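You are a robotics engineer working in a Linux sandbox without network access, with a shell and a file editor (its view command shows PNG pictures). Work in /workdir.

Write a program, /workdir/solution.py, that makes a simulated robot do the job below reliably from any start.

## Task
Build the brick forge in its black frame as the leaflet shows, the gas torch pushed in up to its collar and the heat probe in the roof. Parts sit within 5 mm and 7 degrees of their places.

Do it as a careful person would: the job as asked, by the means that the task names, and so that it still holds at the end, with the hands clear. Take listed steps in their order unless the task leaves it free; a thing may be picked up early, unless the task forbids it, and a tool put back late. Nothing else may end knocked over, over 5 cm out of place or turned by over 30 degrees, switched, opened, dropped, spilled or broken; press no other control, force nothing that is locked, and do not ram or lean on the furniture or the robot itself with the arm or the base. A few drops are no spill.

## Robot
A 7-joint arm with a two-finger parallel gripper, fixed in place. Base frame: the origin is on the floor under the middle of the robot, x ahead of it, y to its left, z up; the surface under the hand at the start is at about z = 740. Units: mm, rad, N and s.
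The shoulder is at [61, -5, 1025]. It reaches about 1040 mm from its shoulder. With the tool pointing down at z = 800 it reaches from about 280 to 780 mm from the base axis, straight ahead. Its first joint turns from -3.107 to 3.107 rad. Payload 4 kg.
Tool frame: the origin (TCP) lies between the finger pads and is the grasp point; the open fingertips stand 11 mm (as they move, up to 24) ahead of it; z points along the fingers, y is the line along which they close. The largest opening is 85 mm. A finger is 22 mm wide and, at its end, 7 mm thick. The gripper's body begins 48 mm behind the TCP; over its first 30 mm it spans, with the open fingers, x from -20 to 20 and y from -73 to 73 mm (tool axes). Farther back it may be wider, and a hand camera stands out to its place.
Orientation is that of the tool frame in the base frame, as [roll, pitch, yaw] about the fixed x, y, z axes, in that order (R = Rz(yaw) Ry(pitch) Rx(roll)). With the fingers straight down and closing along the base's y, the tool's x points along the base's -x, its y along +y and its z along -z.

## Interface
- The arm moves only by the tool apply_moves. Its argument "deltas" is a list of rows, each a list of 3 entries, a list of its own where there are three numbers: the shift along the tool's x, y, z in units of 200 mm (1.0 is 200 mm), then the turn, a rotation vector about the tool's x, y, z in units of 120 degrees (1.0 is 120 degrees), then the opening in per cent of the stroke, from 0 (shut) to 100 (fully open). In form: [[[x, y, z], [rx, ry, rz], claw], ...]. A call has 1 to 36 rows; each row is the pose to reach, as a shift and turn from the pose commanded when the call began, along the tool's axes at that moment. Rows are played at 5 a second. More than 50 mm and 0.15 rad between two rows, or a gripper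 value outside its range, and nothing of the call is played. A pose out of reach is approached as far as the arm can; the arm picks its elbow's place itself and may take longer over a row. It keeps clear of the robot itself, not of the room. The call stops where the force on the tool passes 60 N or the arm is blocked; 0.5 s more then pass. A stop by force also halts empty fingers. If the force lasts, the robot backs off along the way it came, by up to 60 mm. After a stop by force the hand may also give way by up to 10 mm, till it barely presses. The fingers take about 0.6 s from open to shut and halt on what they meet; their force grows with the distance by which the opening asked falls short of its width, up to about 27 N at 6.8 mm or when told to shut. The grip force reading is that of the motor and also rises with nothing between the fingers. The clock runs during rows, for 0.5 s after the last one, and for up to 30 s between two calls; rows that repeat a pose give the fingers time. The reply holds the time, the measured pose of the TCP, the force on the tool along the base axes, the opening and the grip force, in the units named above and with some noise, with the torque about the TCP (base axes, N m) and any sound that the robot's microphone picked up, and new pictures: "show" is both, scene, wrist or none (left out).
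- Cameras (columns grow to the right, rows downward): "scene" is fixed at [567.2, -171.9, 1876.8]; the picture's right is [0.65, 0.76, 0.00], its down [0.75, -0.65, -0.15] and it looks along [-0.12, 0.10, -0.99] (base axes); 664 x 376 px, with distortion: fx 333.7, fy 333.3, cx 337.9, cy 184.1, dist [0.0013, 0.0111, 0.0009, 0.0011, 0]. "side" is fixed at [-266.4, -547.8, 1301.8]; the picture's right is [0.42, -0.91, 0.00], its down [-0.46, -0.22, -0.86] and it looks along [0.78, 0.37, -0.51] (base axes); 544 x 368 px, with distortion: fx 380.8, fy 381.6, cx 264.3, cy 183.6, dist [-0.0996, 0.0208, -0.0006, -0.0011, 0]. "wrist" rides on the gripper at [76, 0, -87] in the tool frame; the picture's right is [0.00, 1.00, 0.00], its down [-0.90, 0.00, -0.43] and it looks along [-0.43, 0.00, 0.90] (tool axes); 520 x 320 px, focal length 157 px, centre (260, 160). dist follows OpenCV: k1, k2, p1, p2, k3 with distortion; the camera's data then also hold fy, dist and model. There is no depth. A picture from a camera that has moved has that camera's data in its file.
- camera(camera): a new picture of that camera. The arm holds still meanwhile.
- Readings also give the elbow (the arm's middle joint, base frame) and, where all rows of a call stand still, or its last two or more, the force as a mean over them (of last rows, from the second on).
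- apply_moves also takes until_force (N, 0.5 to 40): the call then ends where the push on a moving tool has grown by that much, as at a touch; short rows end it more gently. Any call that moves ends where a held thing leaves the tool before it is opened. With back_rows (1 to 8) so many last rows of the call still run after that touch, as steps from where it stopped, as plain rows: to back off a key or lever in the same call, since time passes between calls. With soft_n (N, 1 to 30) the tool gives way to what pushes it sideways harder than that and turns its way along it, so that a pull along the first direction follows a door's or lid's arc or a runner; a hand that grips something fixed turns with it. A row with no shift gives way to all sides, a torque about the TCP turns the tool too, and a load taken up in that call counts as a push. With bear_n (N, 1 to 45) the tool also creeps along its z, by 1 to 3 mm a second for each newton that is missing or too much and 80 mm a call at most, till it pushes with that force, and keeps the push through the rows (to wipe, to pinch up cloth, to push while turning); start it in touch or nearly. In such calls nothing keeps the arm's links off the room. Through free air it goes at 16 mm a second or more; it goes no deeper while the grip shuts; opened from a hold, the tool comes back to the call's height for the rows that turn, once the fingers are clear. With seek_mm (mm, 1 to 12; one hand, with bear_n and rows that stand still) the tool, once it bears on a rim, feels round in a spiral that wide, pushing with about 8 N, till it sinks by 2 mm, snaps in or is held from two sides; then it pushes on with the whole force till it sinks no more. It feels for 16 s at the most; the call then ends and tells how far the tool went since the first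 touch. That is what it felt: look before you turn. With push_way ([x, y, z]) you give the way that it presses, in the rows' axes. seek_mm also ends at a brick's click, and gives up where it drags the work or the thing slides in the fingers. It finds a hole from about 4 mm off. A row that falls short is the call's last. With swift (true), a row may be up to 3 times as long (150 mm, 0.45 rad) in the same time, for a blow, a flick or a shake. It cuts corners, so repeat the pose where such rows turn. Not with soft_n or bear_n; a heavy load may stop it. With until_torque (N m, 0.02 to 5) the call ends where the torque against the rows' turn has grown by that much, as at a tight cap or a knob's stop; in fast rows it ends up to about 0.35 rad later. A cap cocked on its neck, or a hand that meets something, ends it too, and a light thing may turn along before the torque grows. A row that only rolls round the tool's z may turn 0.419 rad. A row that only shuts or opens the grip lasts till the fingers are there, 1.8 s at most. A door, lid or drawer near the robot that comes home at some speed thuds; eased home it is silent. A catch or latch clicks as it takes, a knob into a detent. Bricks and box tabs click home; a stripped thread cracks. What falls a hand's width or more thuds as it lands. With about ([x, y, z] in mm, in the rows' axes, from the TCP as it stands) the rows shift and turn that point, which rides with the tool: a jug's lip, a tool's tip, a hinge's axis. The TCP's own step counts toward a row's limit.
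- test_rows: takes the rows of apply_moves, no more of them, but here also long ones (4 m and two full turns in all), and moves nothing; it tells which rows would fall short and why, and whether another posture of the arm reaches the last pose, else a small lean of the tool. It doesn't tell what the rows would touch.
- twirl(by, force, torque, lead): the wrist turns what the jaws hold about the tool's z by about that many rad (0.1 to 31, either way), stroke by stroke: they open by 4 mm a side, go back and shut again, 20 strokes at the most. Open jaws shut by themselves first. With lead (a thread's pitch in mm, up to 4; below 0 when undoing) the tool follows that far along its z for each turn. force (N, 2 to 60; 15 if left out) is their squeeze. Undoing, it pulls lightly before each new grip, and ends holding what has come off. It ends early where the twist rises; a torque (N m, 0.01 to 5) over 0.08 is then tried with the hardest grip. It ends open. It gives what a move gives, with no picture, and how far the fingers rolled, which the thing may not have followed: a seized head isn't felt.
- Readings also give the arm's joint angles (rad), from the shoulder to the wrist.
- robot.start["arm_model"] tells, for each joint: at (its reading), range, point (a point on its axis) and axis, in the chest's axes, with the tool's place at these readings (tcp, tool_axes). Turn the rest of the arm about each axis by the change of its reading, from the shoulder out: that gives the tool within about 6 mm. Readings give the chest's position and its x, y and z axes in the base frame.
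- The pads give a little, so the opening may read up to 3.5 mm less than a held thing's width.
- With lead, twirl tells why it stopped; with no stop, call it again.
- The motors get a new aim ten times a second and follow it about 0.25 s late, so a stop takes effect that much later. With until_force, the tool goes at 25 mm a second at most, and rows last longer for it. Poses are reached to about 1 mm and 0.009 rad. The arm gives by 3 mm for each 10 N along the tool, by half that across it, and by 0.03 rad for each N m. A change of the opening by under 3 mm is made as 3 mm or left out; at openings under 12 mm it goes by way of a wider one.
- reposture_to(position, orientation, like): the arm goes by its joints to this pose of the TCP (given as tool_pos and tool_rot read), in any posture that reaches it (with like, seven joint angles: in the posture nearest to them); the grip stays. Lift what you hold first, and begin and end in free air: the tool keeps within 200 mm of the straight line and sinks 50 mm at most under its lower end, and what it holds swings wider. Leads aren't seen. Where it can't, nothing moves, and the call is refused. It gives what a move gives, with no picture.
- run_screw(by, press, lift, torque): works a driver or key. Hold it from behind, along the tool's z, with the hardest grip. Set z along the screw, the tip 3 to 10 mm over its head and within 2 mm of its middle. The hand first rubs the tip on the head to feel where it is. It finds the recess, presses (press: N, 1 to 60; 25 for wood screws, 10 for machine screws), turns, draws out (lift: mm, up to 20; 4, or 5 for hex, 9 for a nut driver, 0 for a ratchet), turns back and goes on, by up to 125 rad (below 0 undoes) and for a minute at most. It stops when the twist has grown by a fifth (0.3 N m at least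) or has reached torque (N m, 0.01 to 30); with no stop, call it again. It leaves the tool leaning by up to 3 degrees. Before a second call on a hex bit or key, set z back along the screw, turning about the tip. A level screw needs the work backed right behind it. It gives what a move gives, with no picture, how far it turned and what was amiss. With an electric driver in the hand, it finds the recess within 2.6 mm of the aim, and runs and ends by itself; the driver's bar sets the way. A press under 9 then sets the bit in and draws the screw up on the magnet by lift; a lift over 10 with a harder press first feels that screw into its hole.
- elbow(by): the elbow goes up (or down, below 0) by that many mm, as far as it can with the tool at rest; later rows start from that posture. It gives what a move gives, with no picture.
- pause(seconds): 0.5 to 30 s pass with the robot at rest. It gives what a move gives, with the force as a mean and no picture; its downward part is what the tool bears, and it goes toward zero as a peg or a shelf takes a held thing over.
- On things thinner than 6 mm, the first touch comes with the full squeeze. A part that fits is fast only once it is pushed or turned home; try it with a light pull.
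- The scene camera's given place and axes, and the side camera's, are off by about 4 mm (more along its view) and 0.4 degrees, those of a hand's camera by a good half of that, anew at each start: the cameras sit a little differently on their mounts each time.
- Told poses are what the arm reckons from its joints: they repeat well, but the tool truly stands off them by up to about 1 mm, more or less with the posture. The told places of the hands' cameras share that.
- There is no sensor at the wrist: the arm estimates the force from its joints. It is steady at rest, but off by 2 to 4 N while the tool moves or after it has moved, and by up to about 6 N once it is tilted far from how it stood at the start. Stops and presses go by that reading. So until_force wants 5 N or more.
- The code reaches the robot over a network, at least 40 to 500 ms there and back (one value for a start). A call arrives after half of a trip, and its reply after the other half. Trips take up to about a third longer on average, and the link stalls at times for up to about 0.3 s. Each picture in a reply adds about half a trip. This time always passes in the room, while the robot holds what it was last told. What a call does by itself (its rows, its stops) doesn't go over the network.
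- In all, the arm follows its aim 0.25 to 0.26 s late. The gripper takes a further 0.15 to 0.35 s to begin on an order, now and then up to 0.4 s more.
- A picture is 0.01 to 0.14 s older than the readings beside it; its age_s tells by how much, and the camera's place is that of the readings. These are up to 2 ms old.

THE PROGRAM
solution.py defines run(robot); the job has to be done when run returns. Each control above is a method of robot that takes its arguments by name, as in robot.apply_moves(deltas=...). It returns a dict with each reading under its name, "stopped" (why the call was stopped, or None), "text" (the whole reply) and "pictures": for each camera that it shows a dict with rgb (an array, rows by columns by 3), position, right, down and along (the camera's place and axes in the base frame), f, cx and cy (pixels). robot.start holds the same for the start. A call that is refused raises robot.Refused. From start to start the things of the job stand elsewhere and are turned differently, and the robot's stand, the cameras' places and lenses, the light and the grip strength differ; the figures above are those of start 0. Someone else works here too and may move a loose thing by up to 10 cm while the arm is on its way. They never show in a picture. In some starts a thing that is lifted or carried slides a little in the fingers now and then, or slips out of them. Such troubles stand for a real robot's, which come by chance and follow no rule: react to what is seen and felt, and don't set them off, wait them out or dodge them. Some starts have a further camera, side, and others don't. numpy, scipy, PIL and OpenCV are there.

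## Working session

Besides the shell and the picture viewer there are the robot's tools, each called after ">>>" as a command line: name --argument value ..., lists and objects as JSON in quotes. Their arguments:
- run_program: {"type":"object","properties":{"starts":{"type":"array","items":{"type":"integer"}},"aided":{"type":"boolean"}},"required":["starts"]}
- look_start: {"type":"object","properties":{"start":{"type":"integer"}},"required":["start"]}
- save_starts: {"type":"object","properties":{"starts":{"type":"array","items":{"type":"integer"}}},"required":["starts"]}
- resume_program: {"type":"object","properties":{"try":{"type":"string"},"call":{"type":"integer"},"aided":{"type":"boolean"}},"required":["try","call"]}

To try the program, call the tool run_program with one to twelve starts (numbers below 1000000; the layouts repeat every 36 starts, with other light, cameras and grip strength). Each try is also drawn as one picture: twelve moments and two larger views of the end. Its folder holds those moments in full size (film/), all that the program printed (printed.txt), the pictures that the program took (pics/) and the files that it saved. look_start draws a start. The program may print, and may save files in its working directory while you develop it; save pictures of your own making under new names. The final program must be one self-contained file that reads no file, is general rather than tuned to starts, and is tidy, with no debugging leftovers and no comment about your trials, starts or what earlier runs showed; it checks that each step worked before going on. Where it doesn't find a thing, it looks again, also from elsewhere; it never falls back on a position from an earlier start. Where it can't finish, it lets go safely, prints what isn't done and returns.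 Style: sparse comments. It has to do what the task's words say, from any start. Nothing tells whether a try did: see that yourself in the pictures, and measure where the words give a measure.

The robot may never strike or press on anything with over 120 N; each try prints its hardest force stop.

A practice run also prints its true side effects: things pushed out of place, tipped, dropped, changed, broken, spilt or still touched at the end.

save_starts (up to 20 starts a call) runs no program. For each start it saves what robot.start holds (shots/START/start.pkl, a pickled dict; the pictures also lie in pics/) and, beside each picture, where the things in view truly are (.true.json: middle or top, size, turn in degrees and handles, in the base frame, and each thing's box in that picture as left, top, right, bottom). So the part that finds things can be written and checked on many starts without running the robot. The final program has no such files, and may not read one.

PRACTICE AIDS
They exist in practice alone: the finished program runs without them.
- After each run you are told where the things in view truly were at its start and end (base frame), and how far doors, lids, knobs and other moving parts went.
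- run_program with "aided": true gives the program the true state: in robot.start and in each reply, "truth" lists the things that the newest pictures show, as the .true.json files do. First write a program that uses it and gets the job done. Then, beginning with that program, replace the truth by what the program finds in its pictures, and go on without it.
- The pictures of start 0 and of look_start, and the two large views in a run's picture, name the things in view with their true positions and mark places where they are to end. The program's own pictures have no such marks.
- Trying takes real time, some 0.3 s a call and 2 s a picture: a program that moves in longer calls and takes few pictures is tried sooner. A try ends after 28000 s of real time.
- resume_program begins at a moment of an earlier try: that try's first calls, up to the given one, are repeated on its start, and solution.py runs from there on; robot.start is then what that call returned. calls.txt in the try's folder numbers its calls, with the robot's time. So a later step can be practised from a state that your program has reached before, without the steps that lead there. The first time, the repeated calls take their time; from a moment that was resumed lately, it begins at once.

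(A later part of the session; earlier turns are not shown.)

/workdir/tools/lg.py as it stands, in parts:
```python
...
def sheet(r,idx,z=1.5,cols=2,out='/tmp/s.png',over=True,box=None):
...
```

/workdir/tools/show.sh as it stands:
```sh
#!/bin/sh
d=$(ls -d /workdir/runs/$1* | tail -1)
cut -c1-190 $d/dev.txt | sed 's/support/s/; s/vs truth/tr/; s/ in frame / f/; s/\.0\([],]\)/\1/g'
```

```bash
cd /workdir; tools/show.sh 014_start4 | awk '/MOVE drilled roof/{p=1} p' | grep -v " forge " | cut -c1-150 | head -34; grep -c . runs/014_start4/dev.txt; cd tools; python3 - <<'E'
from lg import *
sheet('014_start5',[(25,'pre-held'),(26,'pre-held'),(26,'held'),(27,'held')],3,2,box=(130,40,390,240))
E
```

```text
MOVE drilled roof brick -> drilled roof brick cost 0.9 width 52.0 open 78 G [0,0,33] z [-0,0,-1] real 277
  #38 confirm drilled roof brick [675.7,-176.4,766] moved [-0.1,0.2,0] s 0.96 colour 0.95 tr [-0.3,0.6,0] tilt 0
  #39 held drilled roof brick shift [-1.2,-0.2,0.5] turn [-1,7,-2] s 0.85 tr [-0.1,0.1,0.2] tilt 0 f[151.1,-237.4,127.2]
  #40 held drilled roof brick shift [0.7,-0,-4.6] turn [-0,-6,-1] s 0.95 tr [0.3,0.9,0.1] tilt 0 f[0.3,1.3,159.1]
  #41 held drilled roof brick shift [-0.2,0.4,0.5] turn [3,-2,1] s 0.93 tr [-0.1,0.3,0.6] tilt 0 f[0.8,0.6,122.6]
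  #41 ERROR drilled roof brick mean [0.8,0.6,1.1] max [0.9,0.7,1.3] tr [-0.1,0.3,0.6] tilt 0
  #42 ERROR drilled roof brick mean [0.8,0.6,0.9] max [0.9,0.7,1.2] tr [-0.1,0.3,0.4] tilt 0
MOVE gas torch -> gas torch cost 0.1 width 21 open 47 G [27,0,11] z [-0.12,-0.09,-0.99] real 314
  #43 confirm gas torch [477.4,-91.6,759.2] moved [0.3,0.3,-1] s 0.91 colour 0.95 tr [0.4,0.4,-1.8] tilt 4
  #44 held gas torch shift [-0.1,-0.2,-1.3] turn [1,-36,-2] s 0.85 tr [0.7,0.8,-4] tilt 4 f[-48.3,-151.9,121]
  #45 held gas torch shift [-0.7,0.5,0.1] turn [-0,-8,2] s 0.87 tr [-0.6,-0.2,-3.3] tilt 1 f[0.4,-157.9,82.7]
   t304 play 4 jaws 0/20.8 [9] off [-0.4,0.1,-0.3] [-1,-3,0] F [-2,-3,-6]  
  #46 held gas torch shift [-6.6,-0,-0.7] turn [-1,8,3] s 0.53 tr [-0.5,6,-3] tilt 2 f[0.5,-113.6,59]
  #46 ERROR gas torch mean [-0.3,7.8,1] max [0.5,7.8,2] tr [-0.5,6,-3] tilt 2
  #47 held gas torch shift [7.7,0.8,0.4] turn [1,-5,-4] s 0.85 tr [-0.4,0.8,-4.3] tilt 2 f[-67.3,238.3,117.8]
MOVE gas torch -> gas torch cost 0.2 width 21 open 47 G [27,0,11] z [0.21,-0.03,-0.98] real 381
TROUBLE something new lies near the gas torch
  NOT STAYING heat probe [487,168,751] 0.37 0.58
  ANYWHERE heat probe ('[486,164,794]', '[-0.4,-0.01,0.92]', np.float64(0.41), 'tr [1.4,5.7,44.3] tilt 82')
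STOCK True 4 ['leafl', 'probe', 'torch', 'clutt', 'clutt', 'clutt'] holes crown
  NOT STAYING back brick [586,61,806] 0.00 0.00
  ANYWHERE back brick
  NOT STAYING drilled roof brick [526,61,862] 0.28 0.49
  ANYWHERE drilled roof brick
PLACED 0.69 0.77 0.87 0.00 0.92 0.89 0.28
MOVE gas torch -> gas torch cost 0.1 width 21 open 47 G [27,0,11] z [0.17,-0.02,-0.99] real 435
  #57 confirm gas torch [467.3,296.7,760] moved [0.2,-0.1,0.2] s 0.84 colour 0.91 tr [1.3,0.7,1] tilt 2
  #58 held gas torch shift [-0.7,-0.3,-1.1] turn [0,29,1] s 0.78 tr [0.7,-0.2,-0.1] tilt 2 f[-58.2,236.3,120.9]
  #59 held gas torch shift [-0.5,0,-0.9] turn [-0,66,-1] s 0.80 tr [0.1,0.9,-0.4] tilt 4 f[0.1,-158.6,79.7]
  #60 held gas torch shift [1.9,0.1,6.7] turn [-0,39,-1] s 0.80 tr [-0.5,2.4,5.3] tilt 0 f[0.6,-119.5,64.3]
  #60 ERROR gas torch mean [-0.2,1.9,6.3] max [0.3,1.9,9.7] tr [-0.5,2.4,5.3] tilt 0
  #61 held gas torch shift [-1.2,-0,-5.9] turn [-1,-60,-3] s 0.74 tr [0,1.4,1.5] tilt 1 f[0.2,-159.5,77.4]
  #62 held gas torch shift [1.7,-0.1,6.3] turn [0,57,4] s 0.81 tr [0,2.4,6.4] tilt 1 f[0.1,-118.4,64.3]
  #62 ERROR gas torch mean [-0.7,3,6.3] max [1.1,3.1,10.6] tr [0,2.4,6.4] tilt 1
158
```

View /tmp/s.png

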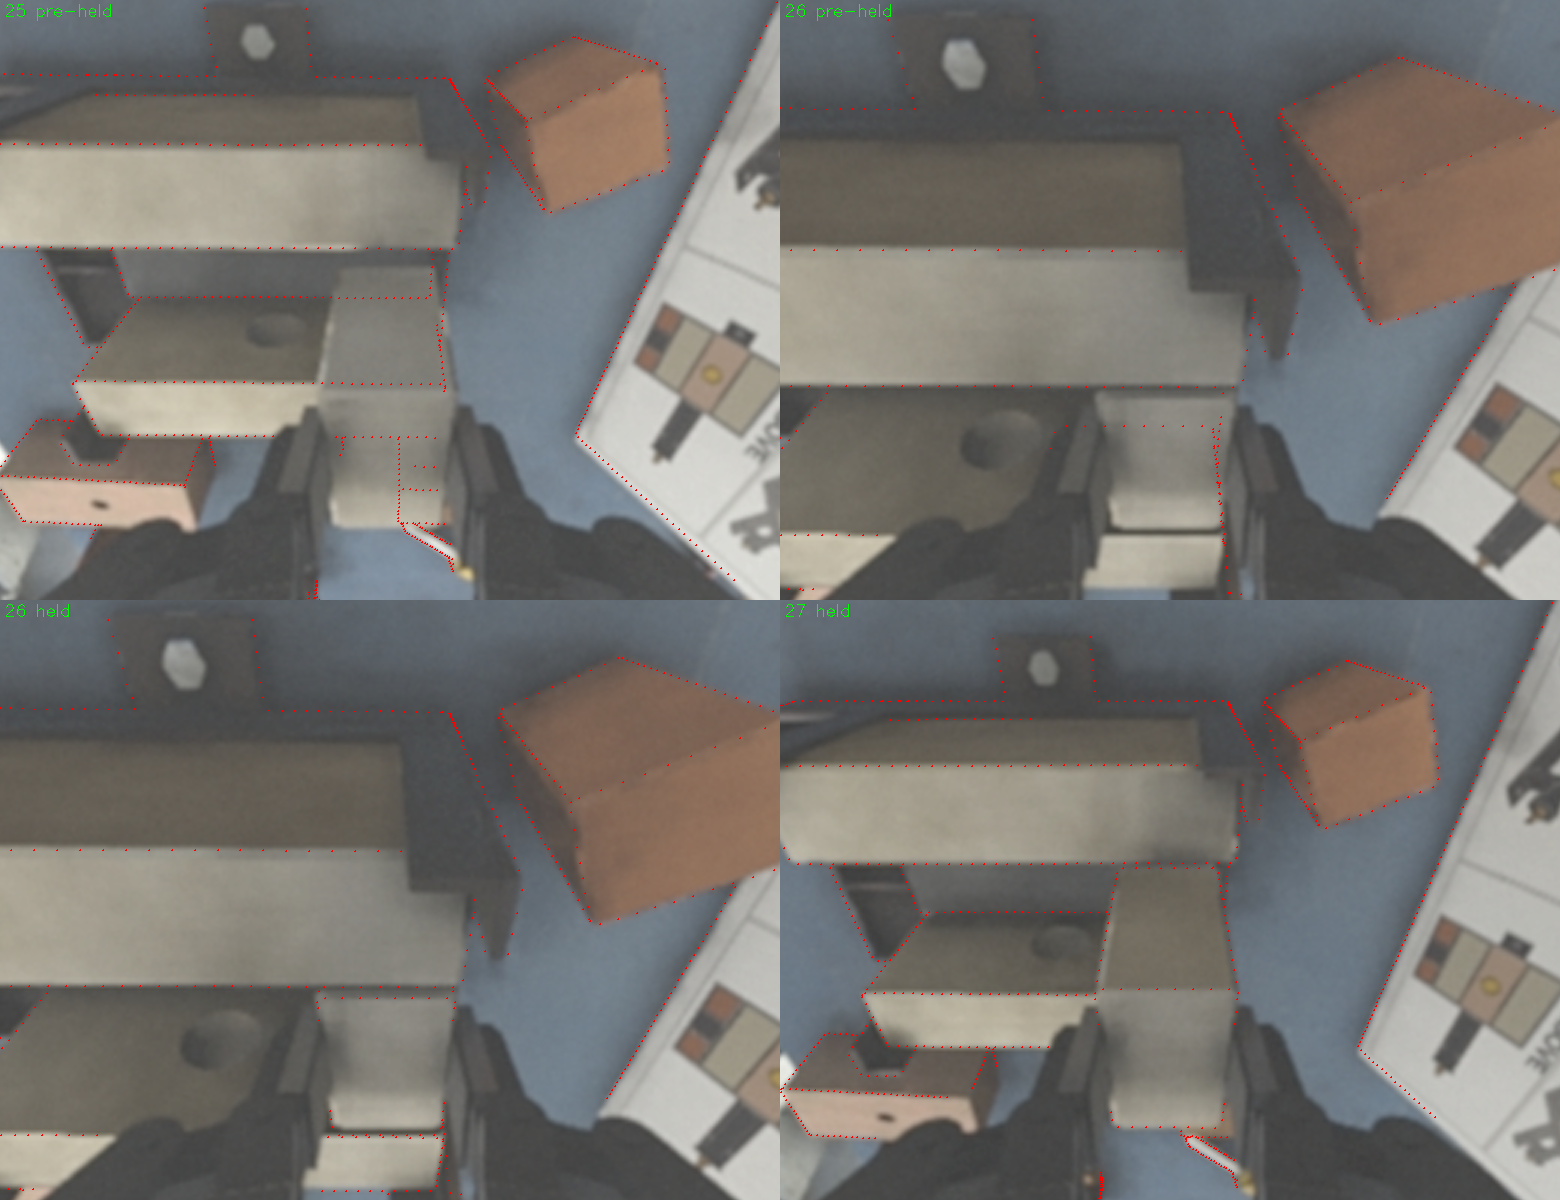

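```bash
cd /workdir && wc -l src/*.py && cat src/h_job.py
```

```text
  173 src/a_geom.py
  159 src/b_models.py
  198 src/c_vision.py
   64 src/d_kin.py
  314 src/e_detect.py
   65 src/f_arm.py
  375 src/g_plan.py
  391 src/h_job.py
 1739 total


# ---------------------------------------------------------------- the job

# Camera places over the table: share of its span as seen from the shoulder, distance, and the tool's outward lean.
ROUND = ((0.15, 520, 0.42), (0.5, 520, 0.42), (0.85, 520, 0.42), (0.7, 460, 0.03), (0.3, 460, 0.03))
OTHER_ROUND = ((0.05, 450, 0.2), (0.3, 620, 0.35), (0.5, 400, 0.05), (0.7, 620, 0.35), (0.95, 450, 0.2))


class Job:
    def __init__(self, robot):
        self.arm = Arm(robot)
        self.kin = self.arm.kin
        self.world = self.span = self.held = self.G = self.width = None
        self.stands, self.harmless, self.cleared = [], [], False

    # -------- looking

    def table_span(self):
        """The bearings from the shoulder between which the scene camera shows the table."""
        view = View(self.arm.robot.start["pictures"]["scene"], Camera())
        a, r = np.meshgrid(np.linspace(-1.9, 1.9, 190), np.linspace(450, 750, 30))
        P = np.dstack([r * np.cos(a), r * np.sin(a), 0 * r]) + [*self.kin.shoulder[:2], TABLE]
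        view.camera.learn_table([view], P)
        tone, ok = view.sample(view.tone, P)
        return np.percentile(a[ok & (np.linalg.norm((tone - view.camera.table) * [0.25, 1, 1], axis=2) < 0.12)], [3, 97])

    def look_round(self, places):
        poses = []
        for share, far, lean in places:
            out = heading(np.interp(share, (0, 1), self.span))
            poses.append(self.arm.aimed(far * out + [*self.kin.shoulder[:2], TABLE + 400], np.tan(lean) * out - EZ, out))
        if self.world is None:
            self.arm.reposture(poses[0])
        views = []
        for T in poses if apart(self.arm.aim, poses[0])[0] < apart(self.arm.aim, poses[-1])[0] else poses[::-1]:
            if self.world is None:
                self.arm.play(self.kin.sweep(self.arm.aim, T), 85)
            else:
                self.travel(T, 85)
            views.append(self.arm.look())
        return views

    def first_survey(self):
        self.span = self.table_span()
        views = self.look_round(ROUND)
        self.arm.camera.learn_table(views, grid(flat(*heading(self.span.mean())[:2] * 550, 0), (300, 300))[::3, ::3])
        for again in (True, False):
            table, half = find_table(views)
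            finder = Finder(views, table, half, [])
            leaflet = finder.fixture(LEAFLET, Boxes([7, 0, 0], [7, 210, 5]), 3, turns=(-0.5, 0.5), colour="steel")
            frame = finder.fixture(FRAME, FRAME.boxes, 8, turns=(0, 2 * np.pi))
            if frame or not again:
                break
            views += self.look_round(OTHER_ROUND)
        if not frame:
            raise Trouble("the frame is not in sight")
        large = [frame] + [t for shape in (WALL, CROWN, ROOF, HEARTH) for t in finder.bricks(shape, 1, 0.5)]
        fit(large, [STANDING] * len(large), views, finder.known, (3, 2, 2, 1.5), calibrate=True)
        self.world = World(self.kin, table, half)
        self.world.frame, self.world.loose = frame, large[1:]
        self.world.fixed = self.stands = [leaflet] if leaflet else []
        self.take_stock(views)
        views += self.measure_frame(views)
        if not self.take_stock(views):
            self.take_stock(views + self.look_round(OTHER_ROUND))

    def measure_frame(self, views):
        """Close views with the hand turned three ways tell the frame's place and the camera's own."""
        world, close = self.world, []
        middle = apply(world.frame.T, (-20, -30, 0))
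        for turn in (-1.8, 0, 1.8):
            x = heading(azimuth(middle - self.kin.shoulder) + turn)
            T = self.arm.aimed(middle + 45 * x + 255 * EZ, -EZ, x)
            if world.reachable([T]):
                self.travel(T)
                close.append(self.arm.look())
        still = [t for t in world.loose if t.shape.profile is None]
        fit([world.frame] + still, [STANDING] * (1 + len(still)), views + close, world.things,
            (3, 2, 1.5, 1.5, 1.2), calibrate=True)
        return close

    def take_stock(self, views):
        """Keeps the loose parts that the views show where they were and seeks the rest; tells whether all are found."""
        world = self.world
        kept = [t for t in world.loose if stays(t, views, world.things)]
        finder = Finder(views, world.table, world.half, world.forge + self.stands + kept)
        for step in world.undone[:1]:
            if step.shape.profile is not None and finder.missing(step.shape):
                way = step.way(world, step.goals(world)[0])
                finder.best_of([Thing(step.shape, T) for T in through(way[1], way[2:], 9)])
        for shape in PARTS:
            if shape.profile is None:
                finder.bricks(shape, sure=0.7)
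        if not any(t.shape is HOLDER for t in self.stands):
            self.stands += filter(None, [finder.fixture(HOLDER, HOLDER.boxes.pick([0]), 69, (10, 35))])
        for shape in sorted(PARTS, key=lambda s: s.profile is None):
            while finder.missing(shape) and finder.anywhere(shape):
                pass
        world.loose = [t for t in finder.known if t.shape in PARTS and t not in world.forge]
        if not any(t.shape is CRADLE for t in self.stands):
            self.stands += filter(None, [finder.cradle(next((t for t in world.loose if t.shape is TORCH), None))])
        world.fixed, self.cleared = self.stands + finder.leftovers(), False
        for thing in world.loose:
            note_holes(thing, views, world.things)
        return not any(finder.missing(shape) for shape in PARTS)

    def check_placed(self, views):
        """Counts those placed parts as loose again that the views show out of their places."""
        world = self.world
        for step, thing in list(world.placed.items()):
            if not stays(thing, views, world.things):
                finder = Finder(views, world.table, world.half, [t for t in world.things if t is not thing])
                for found in finder.best_of([Thing(step.shape, thing.T)]) or finder.anywhere(step.shape):
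                    if not step.seated(world, found, 1.0):
                        print(f"the {step.name} is out of its place")
                        del world.placed[step]
                        world.loose.append(found)

    def survey(self, spot):
        views = self.look_about(spot) + self.look_round(ROUND)
        if not self.take_stock(views):
            views += self.look_round(OTHER_ROUND)
            self.take_stock(views)
        if np.linalg.norm((spot - self.world.frame.at)[:2]) < 250:
            self.check_placed(views)

    def look_from(self, eye, target):
        """A view of the target from about the eye's place, if the arm can get there."""
        out = heading(azimuth(eye - self.kin.shoulder))
        for lean, turn in itertools.product((0, 0.3, 0.55), (0, 0.8, -0.8, 1.6, -1.6, 2.4, -2.4)):
            T = self.arm.aimed(eye, np.tan(lean) * out - EZ, rot(EZ * turn) @ out)
            x, y, z = apply(inv(T @ self.arm.lens), target)
            if abs(x) < 1.1 * z and -0.65 * z < y < 0 and self.world.reachable([T]):
                if hand(85).at(T).gap(self.world.solid()) > 15 and self.world.route(self.arm.aim, T, hand(85), self.world.solid()):
                    self.travel(T, 85)
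                    return [self.arm.look()]
        return []

    def look_about(self, point):
        """Close views of the point from three sides."""
        views = []
        for turn in (-2.0, 0, 2.0):
            x = heading(azimuth(point - self.kin.shoulder) + turn)
            for lean in (0, 0.25, 0.5):
                z = np.tan(lean) * heading(azimuth(point - self.kin.shoulder)) - EZ
                T = self.arm.aimed([*(point + 95 * x)[:2], TABLE + 300], z, x)
                if self.world.reachable([T]) and self.world.route(self.arm.aim, T, hand(85), self.world.solid()):
                    self.travel(T, 85)
                    views.append(self.arm.look())
                    break
        return views

    def wall_for(self, step, walls):
        """Tells the two walls apart by the hole, looking at their sides if need be."""
        sides = list(itertools.product(sorted(walls, key=lambda t: np.linalg.norm(t.at[:2])), (1, -1)))
        while True:
            unsure, sure = sorted(walls, key=lambda t: t.hole[1])
            if sure.hole[1] > 0.25:
                return sure if (sure.hole[0] > 0.17 * sure.hole[1]) == (step is DRILLED) else unsure
            if not sides:
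                raise Trouble("the walls cannot be told apart")
            wall, side = sides.pop(0)
            note_holes(wall, self.look_from(wall.at + 150 * side * wall.T[:3, 1] + 190 * EZ, wall.at), self.world.things)

    def part_for(self, step):
        world = self.world
        parts = [t for t in world.loose if t.shape is step.shape]
        if len(parts) < (sum(s.shape is WALL for s in world.undone) if step.shape is WALL else 1):
            raise Trouble(f"the {step.name} is not in sight")
        if step.shape is WALL and len(parts) == 2:
            return self.wall_for(step, parts)
        return min(parts, key=lambda t: np.linalg.norm(t.at - step.goals(world)[0][:3, 3]))

    def confirm(self, thing, view):
        """Refines a loose thing's place from a close view, and checks that nothing about it has been moved."""
        world, before = self.world, thing.T
        level = thing.shape.profile is None and abs(thing.at[2] - TABLE - np.abs(thing.T[2, :3]) @ thing.shape.boxes.h[0]) < 0.5
        tie = STANDING if level else spread(np.array([6, 6, 2.0]), np.array([0.04, 0.04, 0.1]))
        fit([thing], [tie], [view], world.things, (8, 5, 3, 2, 1.5))
        if apart(before, thing.T)[0] > 15 or support(thing, [view], world.things) < 0.55 \
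                or agreement(thing, [view], world.things) < 0.6:
            thing.T = before
            raise Trouble(f"the {thing.name} is not where it was")
        note_holes(thing, [view], world.things)
        spots = [p for p in strange_spots(view, thing.at, world)
                 if all(np.linalg.norm(p - q) > 30 for q in self.harmless)]
        self.harmless += spots
        if spots:
            raise Trouble(f"something new lies near the {thing.name}")

    def see_held(self, view):
        """Finds how the held thing has slid or swivelled between the fingers; tells whether it could be made out."""
        thing, things = self.held, self.world.things
        guess, best = view.tool @ inv(self.G), (0, None)
        tie = spread(np.array([8, 0.4, 8]), np.array([0.01, 0.25, 0.01]), view.tool[:3, :3])
        pad = apply(view.tool, EZ * (fingertip(self.width) - 10))
        starts = itertools.product((0, 0.15, -0.15, 0.35, -0.35), ((0, 0), (0, 9), (9, 0), (-9, 0), (24, 0), (-24, 0)))
        tries = [(0, (0, 0), (3, 2, 1.5, 1.5)), (0, (0, 0), (6, 4, 2, 1.5))] + [(*s, (12, 8, 5, 3, 2, 1.5)) for s in starts]
        for k, (swivel, (dx, dz), reaches) in enumerate(tries):
            thing.T = shifted(turned(guess, view.tool[:3, 1] * swivel, pad), view.tool[:3, :3] @ (dx, 0, dz))
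            fit([thing], [tie], [view], things, reaches)
            best = max(best, (support(thing, [view], things) - 0.03 * min(k, 2), thing.T), key=lambda o: o[0])
            if best[0] > 0.75:
                break
        thing.T = best[1] if best[0] > 0.4 else guess
        self.G = inv(thing.T) @ view.tool
        return best[0] > 0.4

    def see_forge(self, view):
        """The arm's own errors change with its posture, so the forge is placed anew in the present view."""
        tie = spread(np.array([0.25, 0.25, 0.1]), np.array([1e-4, 1e-4, 0.002]))
        fit([self.world.forge], [tie], [view], self.world.things, (2.5, 1.5, 1.2))

    # -------- moving

    def travel(self, T, jaws=None):
        body = hand(round(self.width if self.held else max(self.arm.opening, jaws or 0)))
        if self.held:
            body = Boxes.join([body, self.held.shape.boxes.at(inv(self.G))])
        rows = self.world.route(self.arm.aim, T, body, self.world.solid(self.held))
        if rows is None:
            raise Trouble("no free way for the arm")
        arrived = self.arm.cruise(rows, jaws)
        self.check_hold()
        if not arrived:
            raise Trouble("the arm was stopped on its way")

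    def check_hold(self):
        if self.held and self.arm.opening < self.width - 6:
            thing, self.held = self.held, None
            self.world.loose.remove(thing)
            self.arm.grip(self.width)
            raise Trouble(f"the {thing.name} has slipped out of the fingers")

    def take(self, thing, grip, step):
        """Picks the thing up; tells whether the grip still served once the thing had been seen from close by."""
        arm = self.arm
        for _ in range(3):
            self.travel(grip.approach[-1], 85)
            self.confirm(thing, arm.look())
            grip = self.world.grip_for(thing, step, near=grip.T) or self.world.grip_for(thing, step, TIGHT, near=grip.T)
            if grip is None:
                return False
            far, angle = apart(arm.aim, grip.approach[-1])
            if far < 30 and angle < 0.15:
                break
        self.travel(grip.approach[-1], grip.opening)
        if not arm.follow(grip.approach[-2::-1] + [grip.T], until_force=8) and apart(arm.T, grip.T)[0] > 3:
            arm.follow([grip.approach[-1]])
            raise Trouble(f"the fingers met something on their way to the {thing.name}")
        arm.grip(0)
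        if not -4.5 < arm.opening - grip.width < 3:
            arm.grip(grip.opening)
            arm.follow(grip.approach)
            raise Trouble(f"the fingers did not close on the {thing.name}")
        self.held, self.G, self.width = thing, grip.G, grip.width
        arm.follow(grip.lift)
        self.check_hold()
        self.see_held(arm.look())
        return True

    def let_go(self, out):
        self.held = None
        self.arm.grip(self.width + RELEASE)
        self.arm.follow(out)

    def set_aside(self, away=NOTHING):
        thing, arm, world = self.held, self.arm, self.world
        place = world.parking(thing, self.G, self.width, away) or world.parking(thing, self.G, self.width, NOTHING)
        if place is None:
            raise Trouble(f"no room to set the {thing.name} down")
        goal, out = place
        self.travel(shifted(goal @ self.G, EZ * (OVERHEAD + 4)))
        seen = self.see_held(arm.look())
        T = goal @ self.G
        if seen:
            arm.follow([shifted(T, 30 * EZ)])
        arm.follow([shifted(T, -(1.5 if seen else 10) * EZ)], until_force=6)
        self.check_hold()
        thing.T = goal
        self.let_go([shifted(P, arm.aim[:3, 3] - out[0][:3, 3]) for P in out[1:]])

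    def seat(self, step):
        """Brings the held part to its place and lets go; tells whether the way it is held allowed that."""
        world, arm, thing = self.world, self.arm, self.held
        inward = world.frame.T[:3, 1] if step.shape is TORCH else -EZ
        for attempt, nudge in enumerate(((0, 0), (0, 1), (0, -1), (-1, 0), (1, 0), (0, 2), (0, -2))):
            plan = world.seating(step, self.G, self.width, world.solid(thing), -1.0)
            if plan is None:
                return False
            way = step.way(world, plan[1] @ self.G)
            if attempt == 0:
                self.travel(way[0])
            arm.follow(way[1:2], until_force=9)
            self.check_hold()
            view = arm.look()
            seen = self.see_held(view)
            self.see_forge(view)
            plan = world.seating(step, self.G, self.width, world.solid(thing), -1.0)
            if plan is None or not seen:
                arm.follow(way[:1])
                return False
            across = np.cross(world.frame.T[:3, 0], inward)
            aside = nudge[0] * world.frame.T[:3, 0] + nudge[1] * across
            way = step.way(world, shifted(plan[1] @ self.G, aside))
            arm.follow(way[1:-1] + [way[-1], shifted(way[-1], 1.2 * inward)], until_force=9)
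            self.check_hold()
            self.see_held(arm.look())
            if step.seated(world, thing):
                self.let_go(plan[2])
                return True
            done = min(range(1, len(way)), key=lambda k: apart(way[k], arm.T)[0] + apart(way[k - 1], arm.T)[0]
                       - apart(way[k], way[k - 1])[0])
            arm.follow(way[max(done - 1, 1):0:-1], until_force=15)
        arm.follow(way[:1])
        return False

    def see_placed(self, step, thing):
        world, view = self.world, self.arm.look()
        fit([thing], [spread(np.array([2, 2, 0.5]), np.array([0.01, 0.01, 0.03]))], [view], world.things, (4, 3, 2, 1.5))
        if support(thing, [view], world.things) < 0.45:
            raise Trouble(f"the {step.name} is not seen in its place")

    def carry_out(self, move):
        if self.take(move.thing, move.grip, move.step):
            if move.step and self.seat(move.step):
                self.see_placed(move.step, move.thing)
            else:
                self.set_aside(move.away)

    def clear_hand(self):
        """Sets down what is held and lifts the hand."""
        if self.held:
            self.set_aside()
        self.arm.follow(self.world.rise(self.arm.aim, EZ, hand(round(self.arm.opening))), until_force=15)

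    def advance(self, step):
        """Counts the step as done if its part is in place, else makes one move toward that."""
        world, part = self.world, self.part_for(step)
        if step.seated(world, part, 0.5):
            world.loose.remove(part)
            world.placed[step] = part
            return
        moves = () if self.cleared else (world.aside(t, NOTHING) for t in world.walled_in(part))
        move = next(filter(None, moves), None)
        self.cleared = move is None
        move = move or world.next_move(step, part)
        if move is None:
            raise Trouble(f"the {step.name} cannot be reached")
        self.carry_out(move)

    def build(self):
        self.first_survey()
        world, troubled = self.world, False
        moves, troubles = collections.Counter(), collections.Counter()
        while world.undone:
            step = world.undone[0]
            moves[step] += 1
            if moves[step] > 24 or max(troubles.values(), default=0) > 3:
                raise Trouble(f"the {step.name} could not be placed")
            try:
                if troubled:
                    spot = self.arm.aim[:3, 3]
                    self.clear_hand()
                    self.survey(spot)
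                    troubled = False
                self.advance(world.undone[0])
                if not world.undone:
                    self.check_placed(self.look_about(world.frame.at))
            except Trouble as trouble:
                print(f"{step.name}: {trouble}")
                troubles[step, str(trouble)] += 1
                troubled = True

    def withdraw(self):
        if self.world:
            if self.held:
                self.set_aside()
            self.travel(self.world.raised(self.arm.aim, hand(85), 280, 480))


def run(robot):
    job = Job(robot)
    for part in (job.build, job.withdraw):
        try:
            part()
        except (Trouble, robot.Refused) as trouble:
            print(f"stopped: {trouble}")
    undone = [step.name for step in (job.world.undone if job.world else STEPS)]
    print("not done: " + ", ".join(undone) if undone else "the forge is built")
```

```bash
cd /workdir && cat src/g_plan.py
```

```text
# ---------------------------------------------------------------- planning

class Step:
    """A part's place in the frame's axes, and the offsets by which it gets there.

    The first offset is above all else, the second is the last one in free air. A part that goes into the part of
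    another step, its base, follows that one's shift."""

    def __init__(self, name, shape, place, entry, R=None, base=None):
        self.name, self.shape, self.T, self.base = name, shape, pose(place, R), base
        self.entry = np.array(entry, float)

    def goals(self, world):
        if self.shape is PROBE:
            turns = [EX * a for a in np.arange(16) * np.pi / 8]
        else:
            turns = [0 * EX] + ([] if self.shape is TORCH else list(np.pi * np.eye(3)))
        T = world.frame.T @ self.T
        if self.base in world.placed:
            T = shifted(T, (world.placed[self.base].at - apply(world.frame.T, self.base.T[:3, 3])) * [1, 1, 0])
        return [T @ pose(R=rot(w)) for w in turns]

    def way(self, world, T):
        return [shifted(T, world.frame.T[:3, :3] @ d) for d in self.entry]

    def error(self, world, thing):
        """How far the thing's corners, or the ends of its axis, lie from their places, in the frame's axes."""
        goal = min(self.goals(world), key=lambda T: apart(T, thing.T)[1])
        P = self.shape.boxes.corners()[0] if self.shape.profile is None else np.outer(self.shape.profile[[0, -1], 0], EX)
        return (apply(thing.T, P) - apply(goal, P)) @ world.frame.T[:3, :3]

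    def seated(self, world, thing, slack=0.0):
        return (np.abs(self.error(world, thing)) < SEATED + slack).all()


def wall_step(name, side):
    """In beside the posts' flanges, back to the plate, out to the posts, down."""
    entry = [(-4, -16, 104), (-4, -16, 36), (-3, -15, 23), (0.8, -15, 23), (0.8, 1.2, 23), (0.5, 1, 0)]
    return Step(name, WALL, (0, 44.5 * side, LEDGE + 38), np.multiply(entry, (1, side, 1)))


def roof_step(name, end):
    entry = [(-4, 0, 50), (-4, 0, 26), (-4, 0, 6), (1, 0, 5), (1, 0, 0)]
    return Step(name, ROOF, (52 * end, 0, EAVES + 16), np.multiply(entry, (end, 1, 1)))


def door_step(name, side):
    entry = [(-12, 0, 110), (-7, 0, 30), (0.3, 0, 20), (0.3, 0, 0)]
    return Step(name, DOOR, (-97, 40.5 * side, FLOOR + 41), entry)


EAVES = LEDGE + 76
PLAIN, DRILLED = wall_step("plain wall", 1), wall_step("drilled wall", -1)
MIDDLE = Step("drilled roof brick", CROWN, (0, 0, EAVES + 26), [(0, 0, 64), (0, 0, 42), (0, 0, 0)])
STEPS = [
    Step("hearth slab", HEARTH, (0, 0, FLOOR + 11), [(-4, 0, 110), (-4, 0, 48), (-4, 0, 22), (0.6, 0, 17), (0.6, 0, 0)]),
    PLAIN, DRILLED,
    Step("back brick", BACK, (60, 0, FLOOR + 51.75), [(-6, 0, 92), (-6, 0, 68), (-5, 0, 6), (0.5, 0, 5), (0.5, 0, 0)]),
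    roof_step("back roof brick", 1), roof_step("front roof brick", -1), MIDDLE,
    Step("gas torch", TORCH, (0, -120.5, 58), [(0, -42, 65), (0, -38, 24), (0, -35, 0.5), (0, 0, 0.5)],
         rot(EZ * np.pi / 2), DRILLED),
    Step("heat probe", PROBE, (0, 0, EAVES + 32.5), [(0, 0, 96), (0, 0, 76), (0, 0, 0)], rot(EY * np.pi / 2), MIDDLE),
    door_step("left door", 1), door_step("right door", -1)]
TILTS = [s * t for t in (0, 0.12, 0.24, 0.37, 0.5, 0.65, 0.8, 0.92) for s in {1, -1 if t else 1}]
SEATED = np.array([3.5, 3.5, 2.4])
OVERHEAD = 96.0
RELEASE = 10.0
ROOMY, TIGHT = 2.5, 0.5
NOTHING = Boxes([], [])


def levelled(T):
    """The same pose of a turned shape, rolled so that its y axis lies level."""
    y = np.cross(EZ, T[:3, 0]) if abs(T[2, 0]) < 0.98 else T[:3, 1]
    return facing(T[:3, 3], np.cross(T[:3, 0], y), T[:3, 0])


def holds(thing):
    """Where the pads may take the thing: point, closing axis, top, how far the tips pass the point, width, cost."""
    if thing.shape is TORCH:
        spots = [(x, 21, abs(x - 26) / 40) for x in (30, 36, 23, 10, -8, -28)] + [(76, 25, 2.5)]
        return [(EX * x, EY, EZ, d, w, c + (13 - d) / 16) for x, w, c in spots for d in (13, 9, 5)]
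    if thing.shape is PROBE:
        return [(EX * x, EY, EZ, d, w, c + (9 - d) / 8) for x, w, c in ((-35.5, 28, 0), (-4, 10, 2.5))
                for d in (9, 6, 4)]
    h, axes, found = thing.shape.boxes.h[0], np.eye(3), []
    k = np.abs(thing.T[2, :3]).argmax()
    top = axes[k] * np.sign(thing.T[2, k])
    for j in (j for j in range(3) if j != k and h[j] < 39):
        i = 3 - j - k
        for shift, depth in itertools.product((0, -5, 5, -14, 14, -26, 26, -42, 42), (28, 20, 14, 10)):
            if abs(shift) < h[i] - 10 and depth < 2 * h[k]:
                cost = abs(shift) / 18 + (shift / 30) ** 2 + 12 / depth + (depth < 12) + (h[j] > h[i]) * 0.1
                found.append((axes[i] * shift + top * (h[k] - depth / 2), axes[j], top, depth / 2, 2 * h[j], cost))
    return found


class Grip:
    """G is the tool in the thing's axes, T the tool at the pick. A leaning pick tips the thing into line with it."""

    def __init__(self, G, T, width, cost):
        self.G, self.T, self.width, self.cost = G, T, width, cost
        self.opening = self.approach = self.lift = None


# A move with no step sets the thing aside, away from some boxes.
Move = collections.namedtuple("Move", "thing grip step away")


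class World:
    def __init__(self, kin, table, half):
        self.kin, self.table, self.half = kin, table, half
        self.frame, self.fixed, self.loose, self.placed = None, [], [], {}
        x, y = half + 20
        self.top = Boxes.spans([(-x, x, -y, y, -50, 0)]).at(table)
        self.room = Boxes.join([
            Boxes.spans(mirrored([(-x, x, y, y + 50, 0, 900)]) + [(x, x + 50, -y, y, 0, 900)]).at(table),
            Boxes.spans([(-65, 65, -65, 65, 0, 360)]).at(flat(*kin.shoulder[:2], 0))])

    @property
    def forge(self):
        return [self.frame, *self.placed.values()]

    @property
    def things(self):
        return self.forge + self.fixed + self.loose

    @property
    def undone(self):
        return [step for step in STEPS if step not in self.placed]

    def solid(self, *without):
        return Boxes.join([self.room] + [t.boxes for t in self.things if t not in without])

    def reachable(self, poses):
        return all(self.kin.ease(T) > 0 for T in poses)

    def route(self, A, B, body, solid):
        """Rows from A to B that keep the body clear of everything; None where there are none."""
        x, y = self.half + 20
        solid = Boxes.join([solid, Boxes.spans([(-x, x, -y, y, 0, OVERHEAD - 12)]).at(self.table)])
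        need = min(14, body.along([A, B]).gap(solid) - 1.5)
        for level, far in ((0, 900), (135, 900), (180, 900), (135, 600), (190, 560), (240, 520), (300, 480)):
            a, b = (self.raised(T, body, level, far) for T in (A, B))
            rows = [*between(A, a), *self.kin.sweep(a, b), *between(b, B)] if level else self.kin.sweep(A, B)
            rows = [T for T, before in zip(rows, [A] + rows) if max(apart(T, before)) > 1e-6] or [B]
            if body.along(through(A, rows, 25)).gap(solid) > need and all(self.kin.ease(T) > -0.06 for T in (a, b)):
                return rows
        return None

    def raised(self, T, body, level, far):
        out = (T[:3, 3] - self.kin.shoulder) * [1, 1, 0]
        up = max(0, TABLE + level - body.at(T).corners()[..., 2].min())
        return self.kin.within(shifted(T, up * EZ - unit(out) * max(0, np.linalg.norm(out) - far)))

    def grips(self, thing):
        """All ways to take the thing from above, the most promising first."""
        is_round = thing.shape.profile is not None
        if is_round:
            thing.T = levelled(thing.T)
        leans = (0, 0.2, -0.2, 0.4, -0.4, 0.6, -0.6) if is_round else (0, 0.08, 0.15, 0.22, 0.3, 0.38, 0.46)
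        if is_round and abs(thing.T[2, 0]) > 0.7:
            leans = np.arange(-5, 7) * np.pi / 6
        outward, options = heading(azimuth(thing.at - self.kin.shoulder)), []
        for p, axis, top, beyond, width, cost in holds(thing):
            along, about = np.cross(axis, top), apply(thing.T, p)
            hinge = thing.T[:3, :3] @ along
            hinge = hinge * (1 if is_round or np.cross(hinge, -EZ) @ outward > 0 else -1)
            turns = [turned(np.eye(4), hinge * lean, about) @ thing.T for lean in leans]
            for tilt in TILTS:
                z = along * np.sin(tilt) - top * np.cos(tilt)
                G = facing(p + z * (beyond - fingertip(width)), z, np.cross(axis, z))
                for G in (G, G * [-1, -1, 1, 1]):
                    for lean, turn in zip(leans, turns):
                        T = turn @ G
                        extra = 0 if is_round else 8 * lean + (lean > 0)
                        if T[2, 2] < -0.55:
                            options.append(Grip(G, T, width, cost + extra + 3 * (1 + T[2, 2])))
        return sorted(options, key=lambda g: g.cost)

    def rise(self, T, way, body):
        """Poses that lead from T along the way till the body is above all loose things."""
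        far = max(45, (TABLE + OVERHEAD + 4 - body.at(T).corners()[..., 2].min()) / way[2])
        return [self.kin.within(shifted(T, way * s)) for s in np.linspace(0, far, int(far / 14) + 2)[1:]]

    def pick(self, thing, grip, solid, margin):
        """Finds the grip its opening and its ways in and out. Gives the cost of their tightness, or None."""
        shut = hand(round(grip.width))
        own = thing.shape.boxes.at(inv(grip.G))
        if shut.at(grip.T).gap(self.top) < 1.5 or shut.grown(-0.6).gap(own) < -0.5 * (thing.shape.profile is not None):
            return None
        if shut.at(grip.T).gap(solid) < margin + 0.5:
            return None
        options = []
        for spare in (26, 18, 12, 8):
            opening = min(85, round(grip.width + spare))
            body = hand(opening)
            if body.at(grip.T).gap(self.top) < 1.5:
                continue
            for way in (-grip.T[:3, 2], EZ):
                path = self.rise(grip.T, way, body)
                swept = Boxes.join([body.along([grip.T, *path]), shut.at(grip.T)])
                gap = min(swept.gap(solid), 1.5 * body.along([grip.T, *path]).gap(thing.boxes))
                if gap > margin and self.reachable(path[-1:]):
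                    options.append((5 / (gap + 0.7) - 0.001 * spare, opening, path))
                if gap > 8 or grip.T[2, 2] < -0.999:
                    break
            if options and options[-1][0] < 0.4:
                break
        if not options:
            return None
        cost, grip.opening, grip.approach = min(options, key=lambda o: o[0])
        stuck = thing.shape is TORCH and DRILLED in self.placed and thing.boxes.gap(self.placed[DRILLED].boxes) < 1
        drawn = [shifted(grip.T, -40 * stuck * thing.T[:3, 0])]
        for way in (EZ, -grip.T[:3, 2]):
            path = self.rise(drawn[0], way, Boxes.join([shut, own]))
            grip.lift = drawn * int(stuck) + path
            if self.reachable(path[-1:]) and shut.along(grip.lift).gap(solid) > margin - 0.5 \
                    and own.along(path).gap(solid) > min(0.5, thing.boxes.gap(solid) - 1):
                return cost
        return None

    def put(self, way, width, solid, margin=1.5):
        """The cost of the hand's taking this way in and its way out again, or None."""
        end = way[-1]
        if end[2, 2] > -0.55 or not self.reachable([end, way[0]]):
            return None
        body = hand(min(85, round(width + RELEASE)))
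        swept = Boxes.join([hand(round(width)).along(through(way[0], way, 15)), body.at(end)])
        gap = min(swept.gap(solid), swept.gap(self.top))
        if gap < margin:
            return None
        for out in (-end[:3, 2], EZ):
            path = self.rise(end, out, body)
            if body.along(path).gap(solid) > margin and self.reachable(path[-1:]):
                return 3 / max(gap, 0.5) + 3 * (1 + end[2, 2]) + 2 * max(0, 0.3 - self.kin.ease(end)), path
        return None

    def seating(self, step, G, width, solid, margin):
        """The best of the step's goals for a thing held by G, as (cost, goal, way out), or None."""
        options = []
        for goal in step.goals(self):
            result = self.put(step.way(self, goal @ G), width, solid, margin)
            if result:
                options.append((result[0], goal, result[1]))
        return min(options, key=lambda o: o[0], default=None)

    def grip_for(self, thing, step, margin=ROOMY, solid=None, near=None):
        """The best grip for the step, or with no step for setting the thing aside; None where there is none."""
        solid = solid or self.solid(thing)
        if step and abs(thing.T[2, 2]) < 0.7 and thing.shape.profile is None:
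            return None
        best, least, sequels, stop = None, np.inf, {}, np.inf
        for grip in self.grips(thing):
            if grip.cost > min(least - 0.6, stop):
                break
            ease, key = self.kin.ease(grip.T), id(grip.G)
            if ease <= 0 or not sequels.get(key, True):
                continue
            tightness = self.pick(thing, grip, solid, margin)
            if tightness is None:
                continue
            if key not in sequels:
                sequels[key] = self.seating(step, grip.G, grip.width, solid, 0.6 * margin) if step \
                    else self.resting(thing, grip.G, grip.width)
            if sequels[key]:
                cost = grip.cost + tightness + 2 * max(0, 0.3 - ease) + sequels[key][0]
                if near is not None:
                    cost += 0.4 * min(1.0, apart(near, grip.T)[1] * 5)
                if cost < least:
                    best, least, stop = grip, cost, min(stop, grip.cost + 1.2 + tightness)
        return best

    def resting(self, thing, G, width):
        """How a thing held by G is best set on the table, as (cost, pose): upright, else turned a step that way."""
        options = []
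        for T in thing.shape.rests:
            tool = T @ G
            if tool[2, 2] < -0.55 and hand(round(width)).at(tool).corners()[..., 2].min() > 1.5:
                same = abs(T[2, :3] @ thing.T[2, :3]) > 0.7
                options.append((3 * (1 + tool[2, 2]) + (0 if abs(T[2, 2]) > 0.7 else 10 if same else 4), T))
        return min(options, key=lambda o: o[0], default=None)

    def parking(self, thing, G, width, away):
        """A free place on the table for the held thing, away from those boxes and easy to take from: (goal, way out)."""
        rest, solid = self.resting(thing, G, width), self.solid(thing)
        if rest is None:
            return None
        P = grid(self.table, self.half)[::3, ::3]
        site = Boxes.spans([(-190, 120, -110, 110, 0, 50), (-60, 60, -270, 0, 0, 50)]).at(self.frame.T)
        crowd = Boxes.join([solid, site, away])
        room = np.array([crowd.distance(row + 15 * EZ) for row in P])
        room = np.minimum(room, (self.half - np.abs(apply(inv(self.table), P)[..., :2])).min(2))
        far = np.linalg.norm((P - self.kin.shoulder)[..., :2], axis=2)
        outline = thing.shape.boxes.at(rest[1]).corners().reshape(-1, 3)
        outline = np.concatenate([outline * f for f in (1, 0.5, 0)])
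        options = []
        for i, j in zip(*np.nonzero((room > 45) & (far > 300) & (far < 660))):
            for yaw in np.arange(8) * np.pi / 4 if i % 2 == j % 2 == 0 else ():
                T = flat(*P[i, j, :2], azimuth(P[i, j] - self.kin.shoulder) + yaw)
                u, v = np.round(apply(inv(self.table) @ T, outline)[:, :2] / (3 * CELL) + np.divide(room.shape, 2)).T
                gap = room[np.int32(u.clip(0, len(room) - 1)), np.int32(v.clip(0, room.shape[1] - 1))].min()
                cost = 60 / max(gap, 1) + abs(far[i, j] - 480) / 150 + np.linalg.norm(P[i, j] - thing.at) / 600
                if gap > 22:
                    options.append((cost, T @ rest[1]))
        steps = [s for s in STEPS if s.shape is thing.shape and s not in self.placed and abs(rest[1][2, 2]) > 0.7]
        found = []
        for _, goal in sorted(options, key=lambda o: o[0])[:200]:
            result = self.put([shifted(goal @ G, EZ * (OVERHEAD + 4)), goal @ G], width, solid)
            if result and result[0] < 2.5 + rest[0]:
                found.append((goal, result[1]))
                if self.grip_for(Thing(thing.shape, goal), steps[0] if steps else None, solid=solid):
                    return found[-1]
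                if len(found) > 5:
                    break
        return found[0] if found else None

    def hinders(self, step, thing):
        """The loose things that keep the thing from being brought to the step's place."""
        goal = Thing(step.shape, step.goals(self)[0])
        path = step.shape.boxes.along(through(goal.T, step.way(self, goal.T)[::-1], 15))
        near = sorted((t for t in self.loose if t is not thing and t.boxes.distance(goal.at)[0] < 220),
                      key=lambda t: t.boxes.distance(goal.at)[0])
        chamber = Boxes.spans([(-114, 77, -61, 61, 0, 150)]).at(self.frame.T)
        inside = [t for t in near if t.boxes.gap(path) < 4 or t.boxes.gap(chamber) < -1]
        if inside:
            return inside
        tools = {id(g.G): g for g in self.grips(goal)[:600]}.values()
        for count in range(len(near) + 1):
            solid = self.solid(thing, *near[:count])
            if any(self.seating(step, g.G, g.width, solid, 0.6 * ROOMY) for g in tools):
                return near[count - 1:count] if count else []
        return []

    def walled_in(self, part):
        """The loose things, but for that part, that the growing forge would put out of the hand's reach."""
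        found = []
        for thing in self.loose:
            last = max(k for k, step in enumerate(STEPS) if step.shape is thing.shape)
            if thing is not part and thing.boxes.distance(self.frame.at)[0] < 200 and last:
                built = [s.shape.boxes.at(self.frame.T @ s.T) for s in STEPS[:last]]
                solid = Boxes.join([self.solid(*self.loose)] + built)
                if not self.grip_for(thing, None, solid=solid):
                    found.append(thing)
        return found

    def next_move(self, step, thing):
        """What to carry next for the step's sake; None where nothing helps."""
        place = step.shape.boxes.at(step.goals(self)[0]).grown(70)
        for other in self.hinders(step, thing):
            move = self.aside(other, place)
            if move:
                return move
        grip = self.grip_for(thing, step)
        return Move(thing, grip, step, NOTHING) if grip else self.aside(thing, NOTHING)

    def aside(self, thing, away, waiting=()):
        """The move that sets the thing aside, or first a neighbour that is in the hand's way."""
        grip = self.grip_for(thing, None)
        if grip is None and len(waiting) < 2:
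            bare = self.solid(*self.loose)
            grip = self.grip_for(thing, None, solid=bare) or self.grip_for(thing, None, TIGHT, bare)
            if grip is None:
                return None
            swept = hand(grip.opening).along([grip.T, *grip.approach, *grip.lift])
            swept = Boxes.join([swept, thing.shape.boxes.at(inv(grip.G)).along(grip.lift)])
            for other in sorted(self.loose, key=lambda t: t.boxes.gap(swept)):
                if other is not thing and other not in waiting and other.boxes.gap(swept) < ROOMY + 1:
                    move = self.aside(other, Boxes.join([away, thing.boxes.grown(60)]), (*waiting, thing))
                    if move:
                        return move
            grip = self.grip_for(thing, None, TIGHT)
        return grip and Move(thing, grip, None, away)
```

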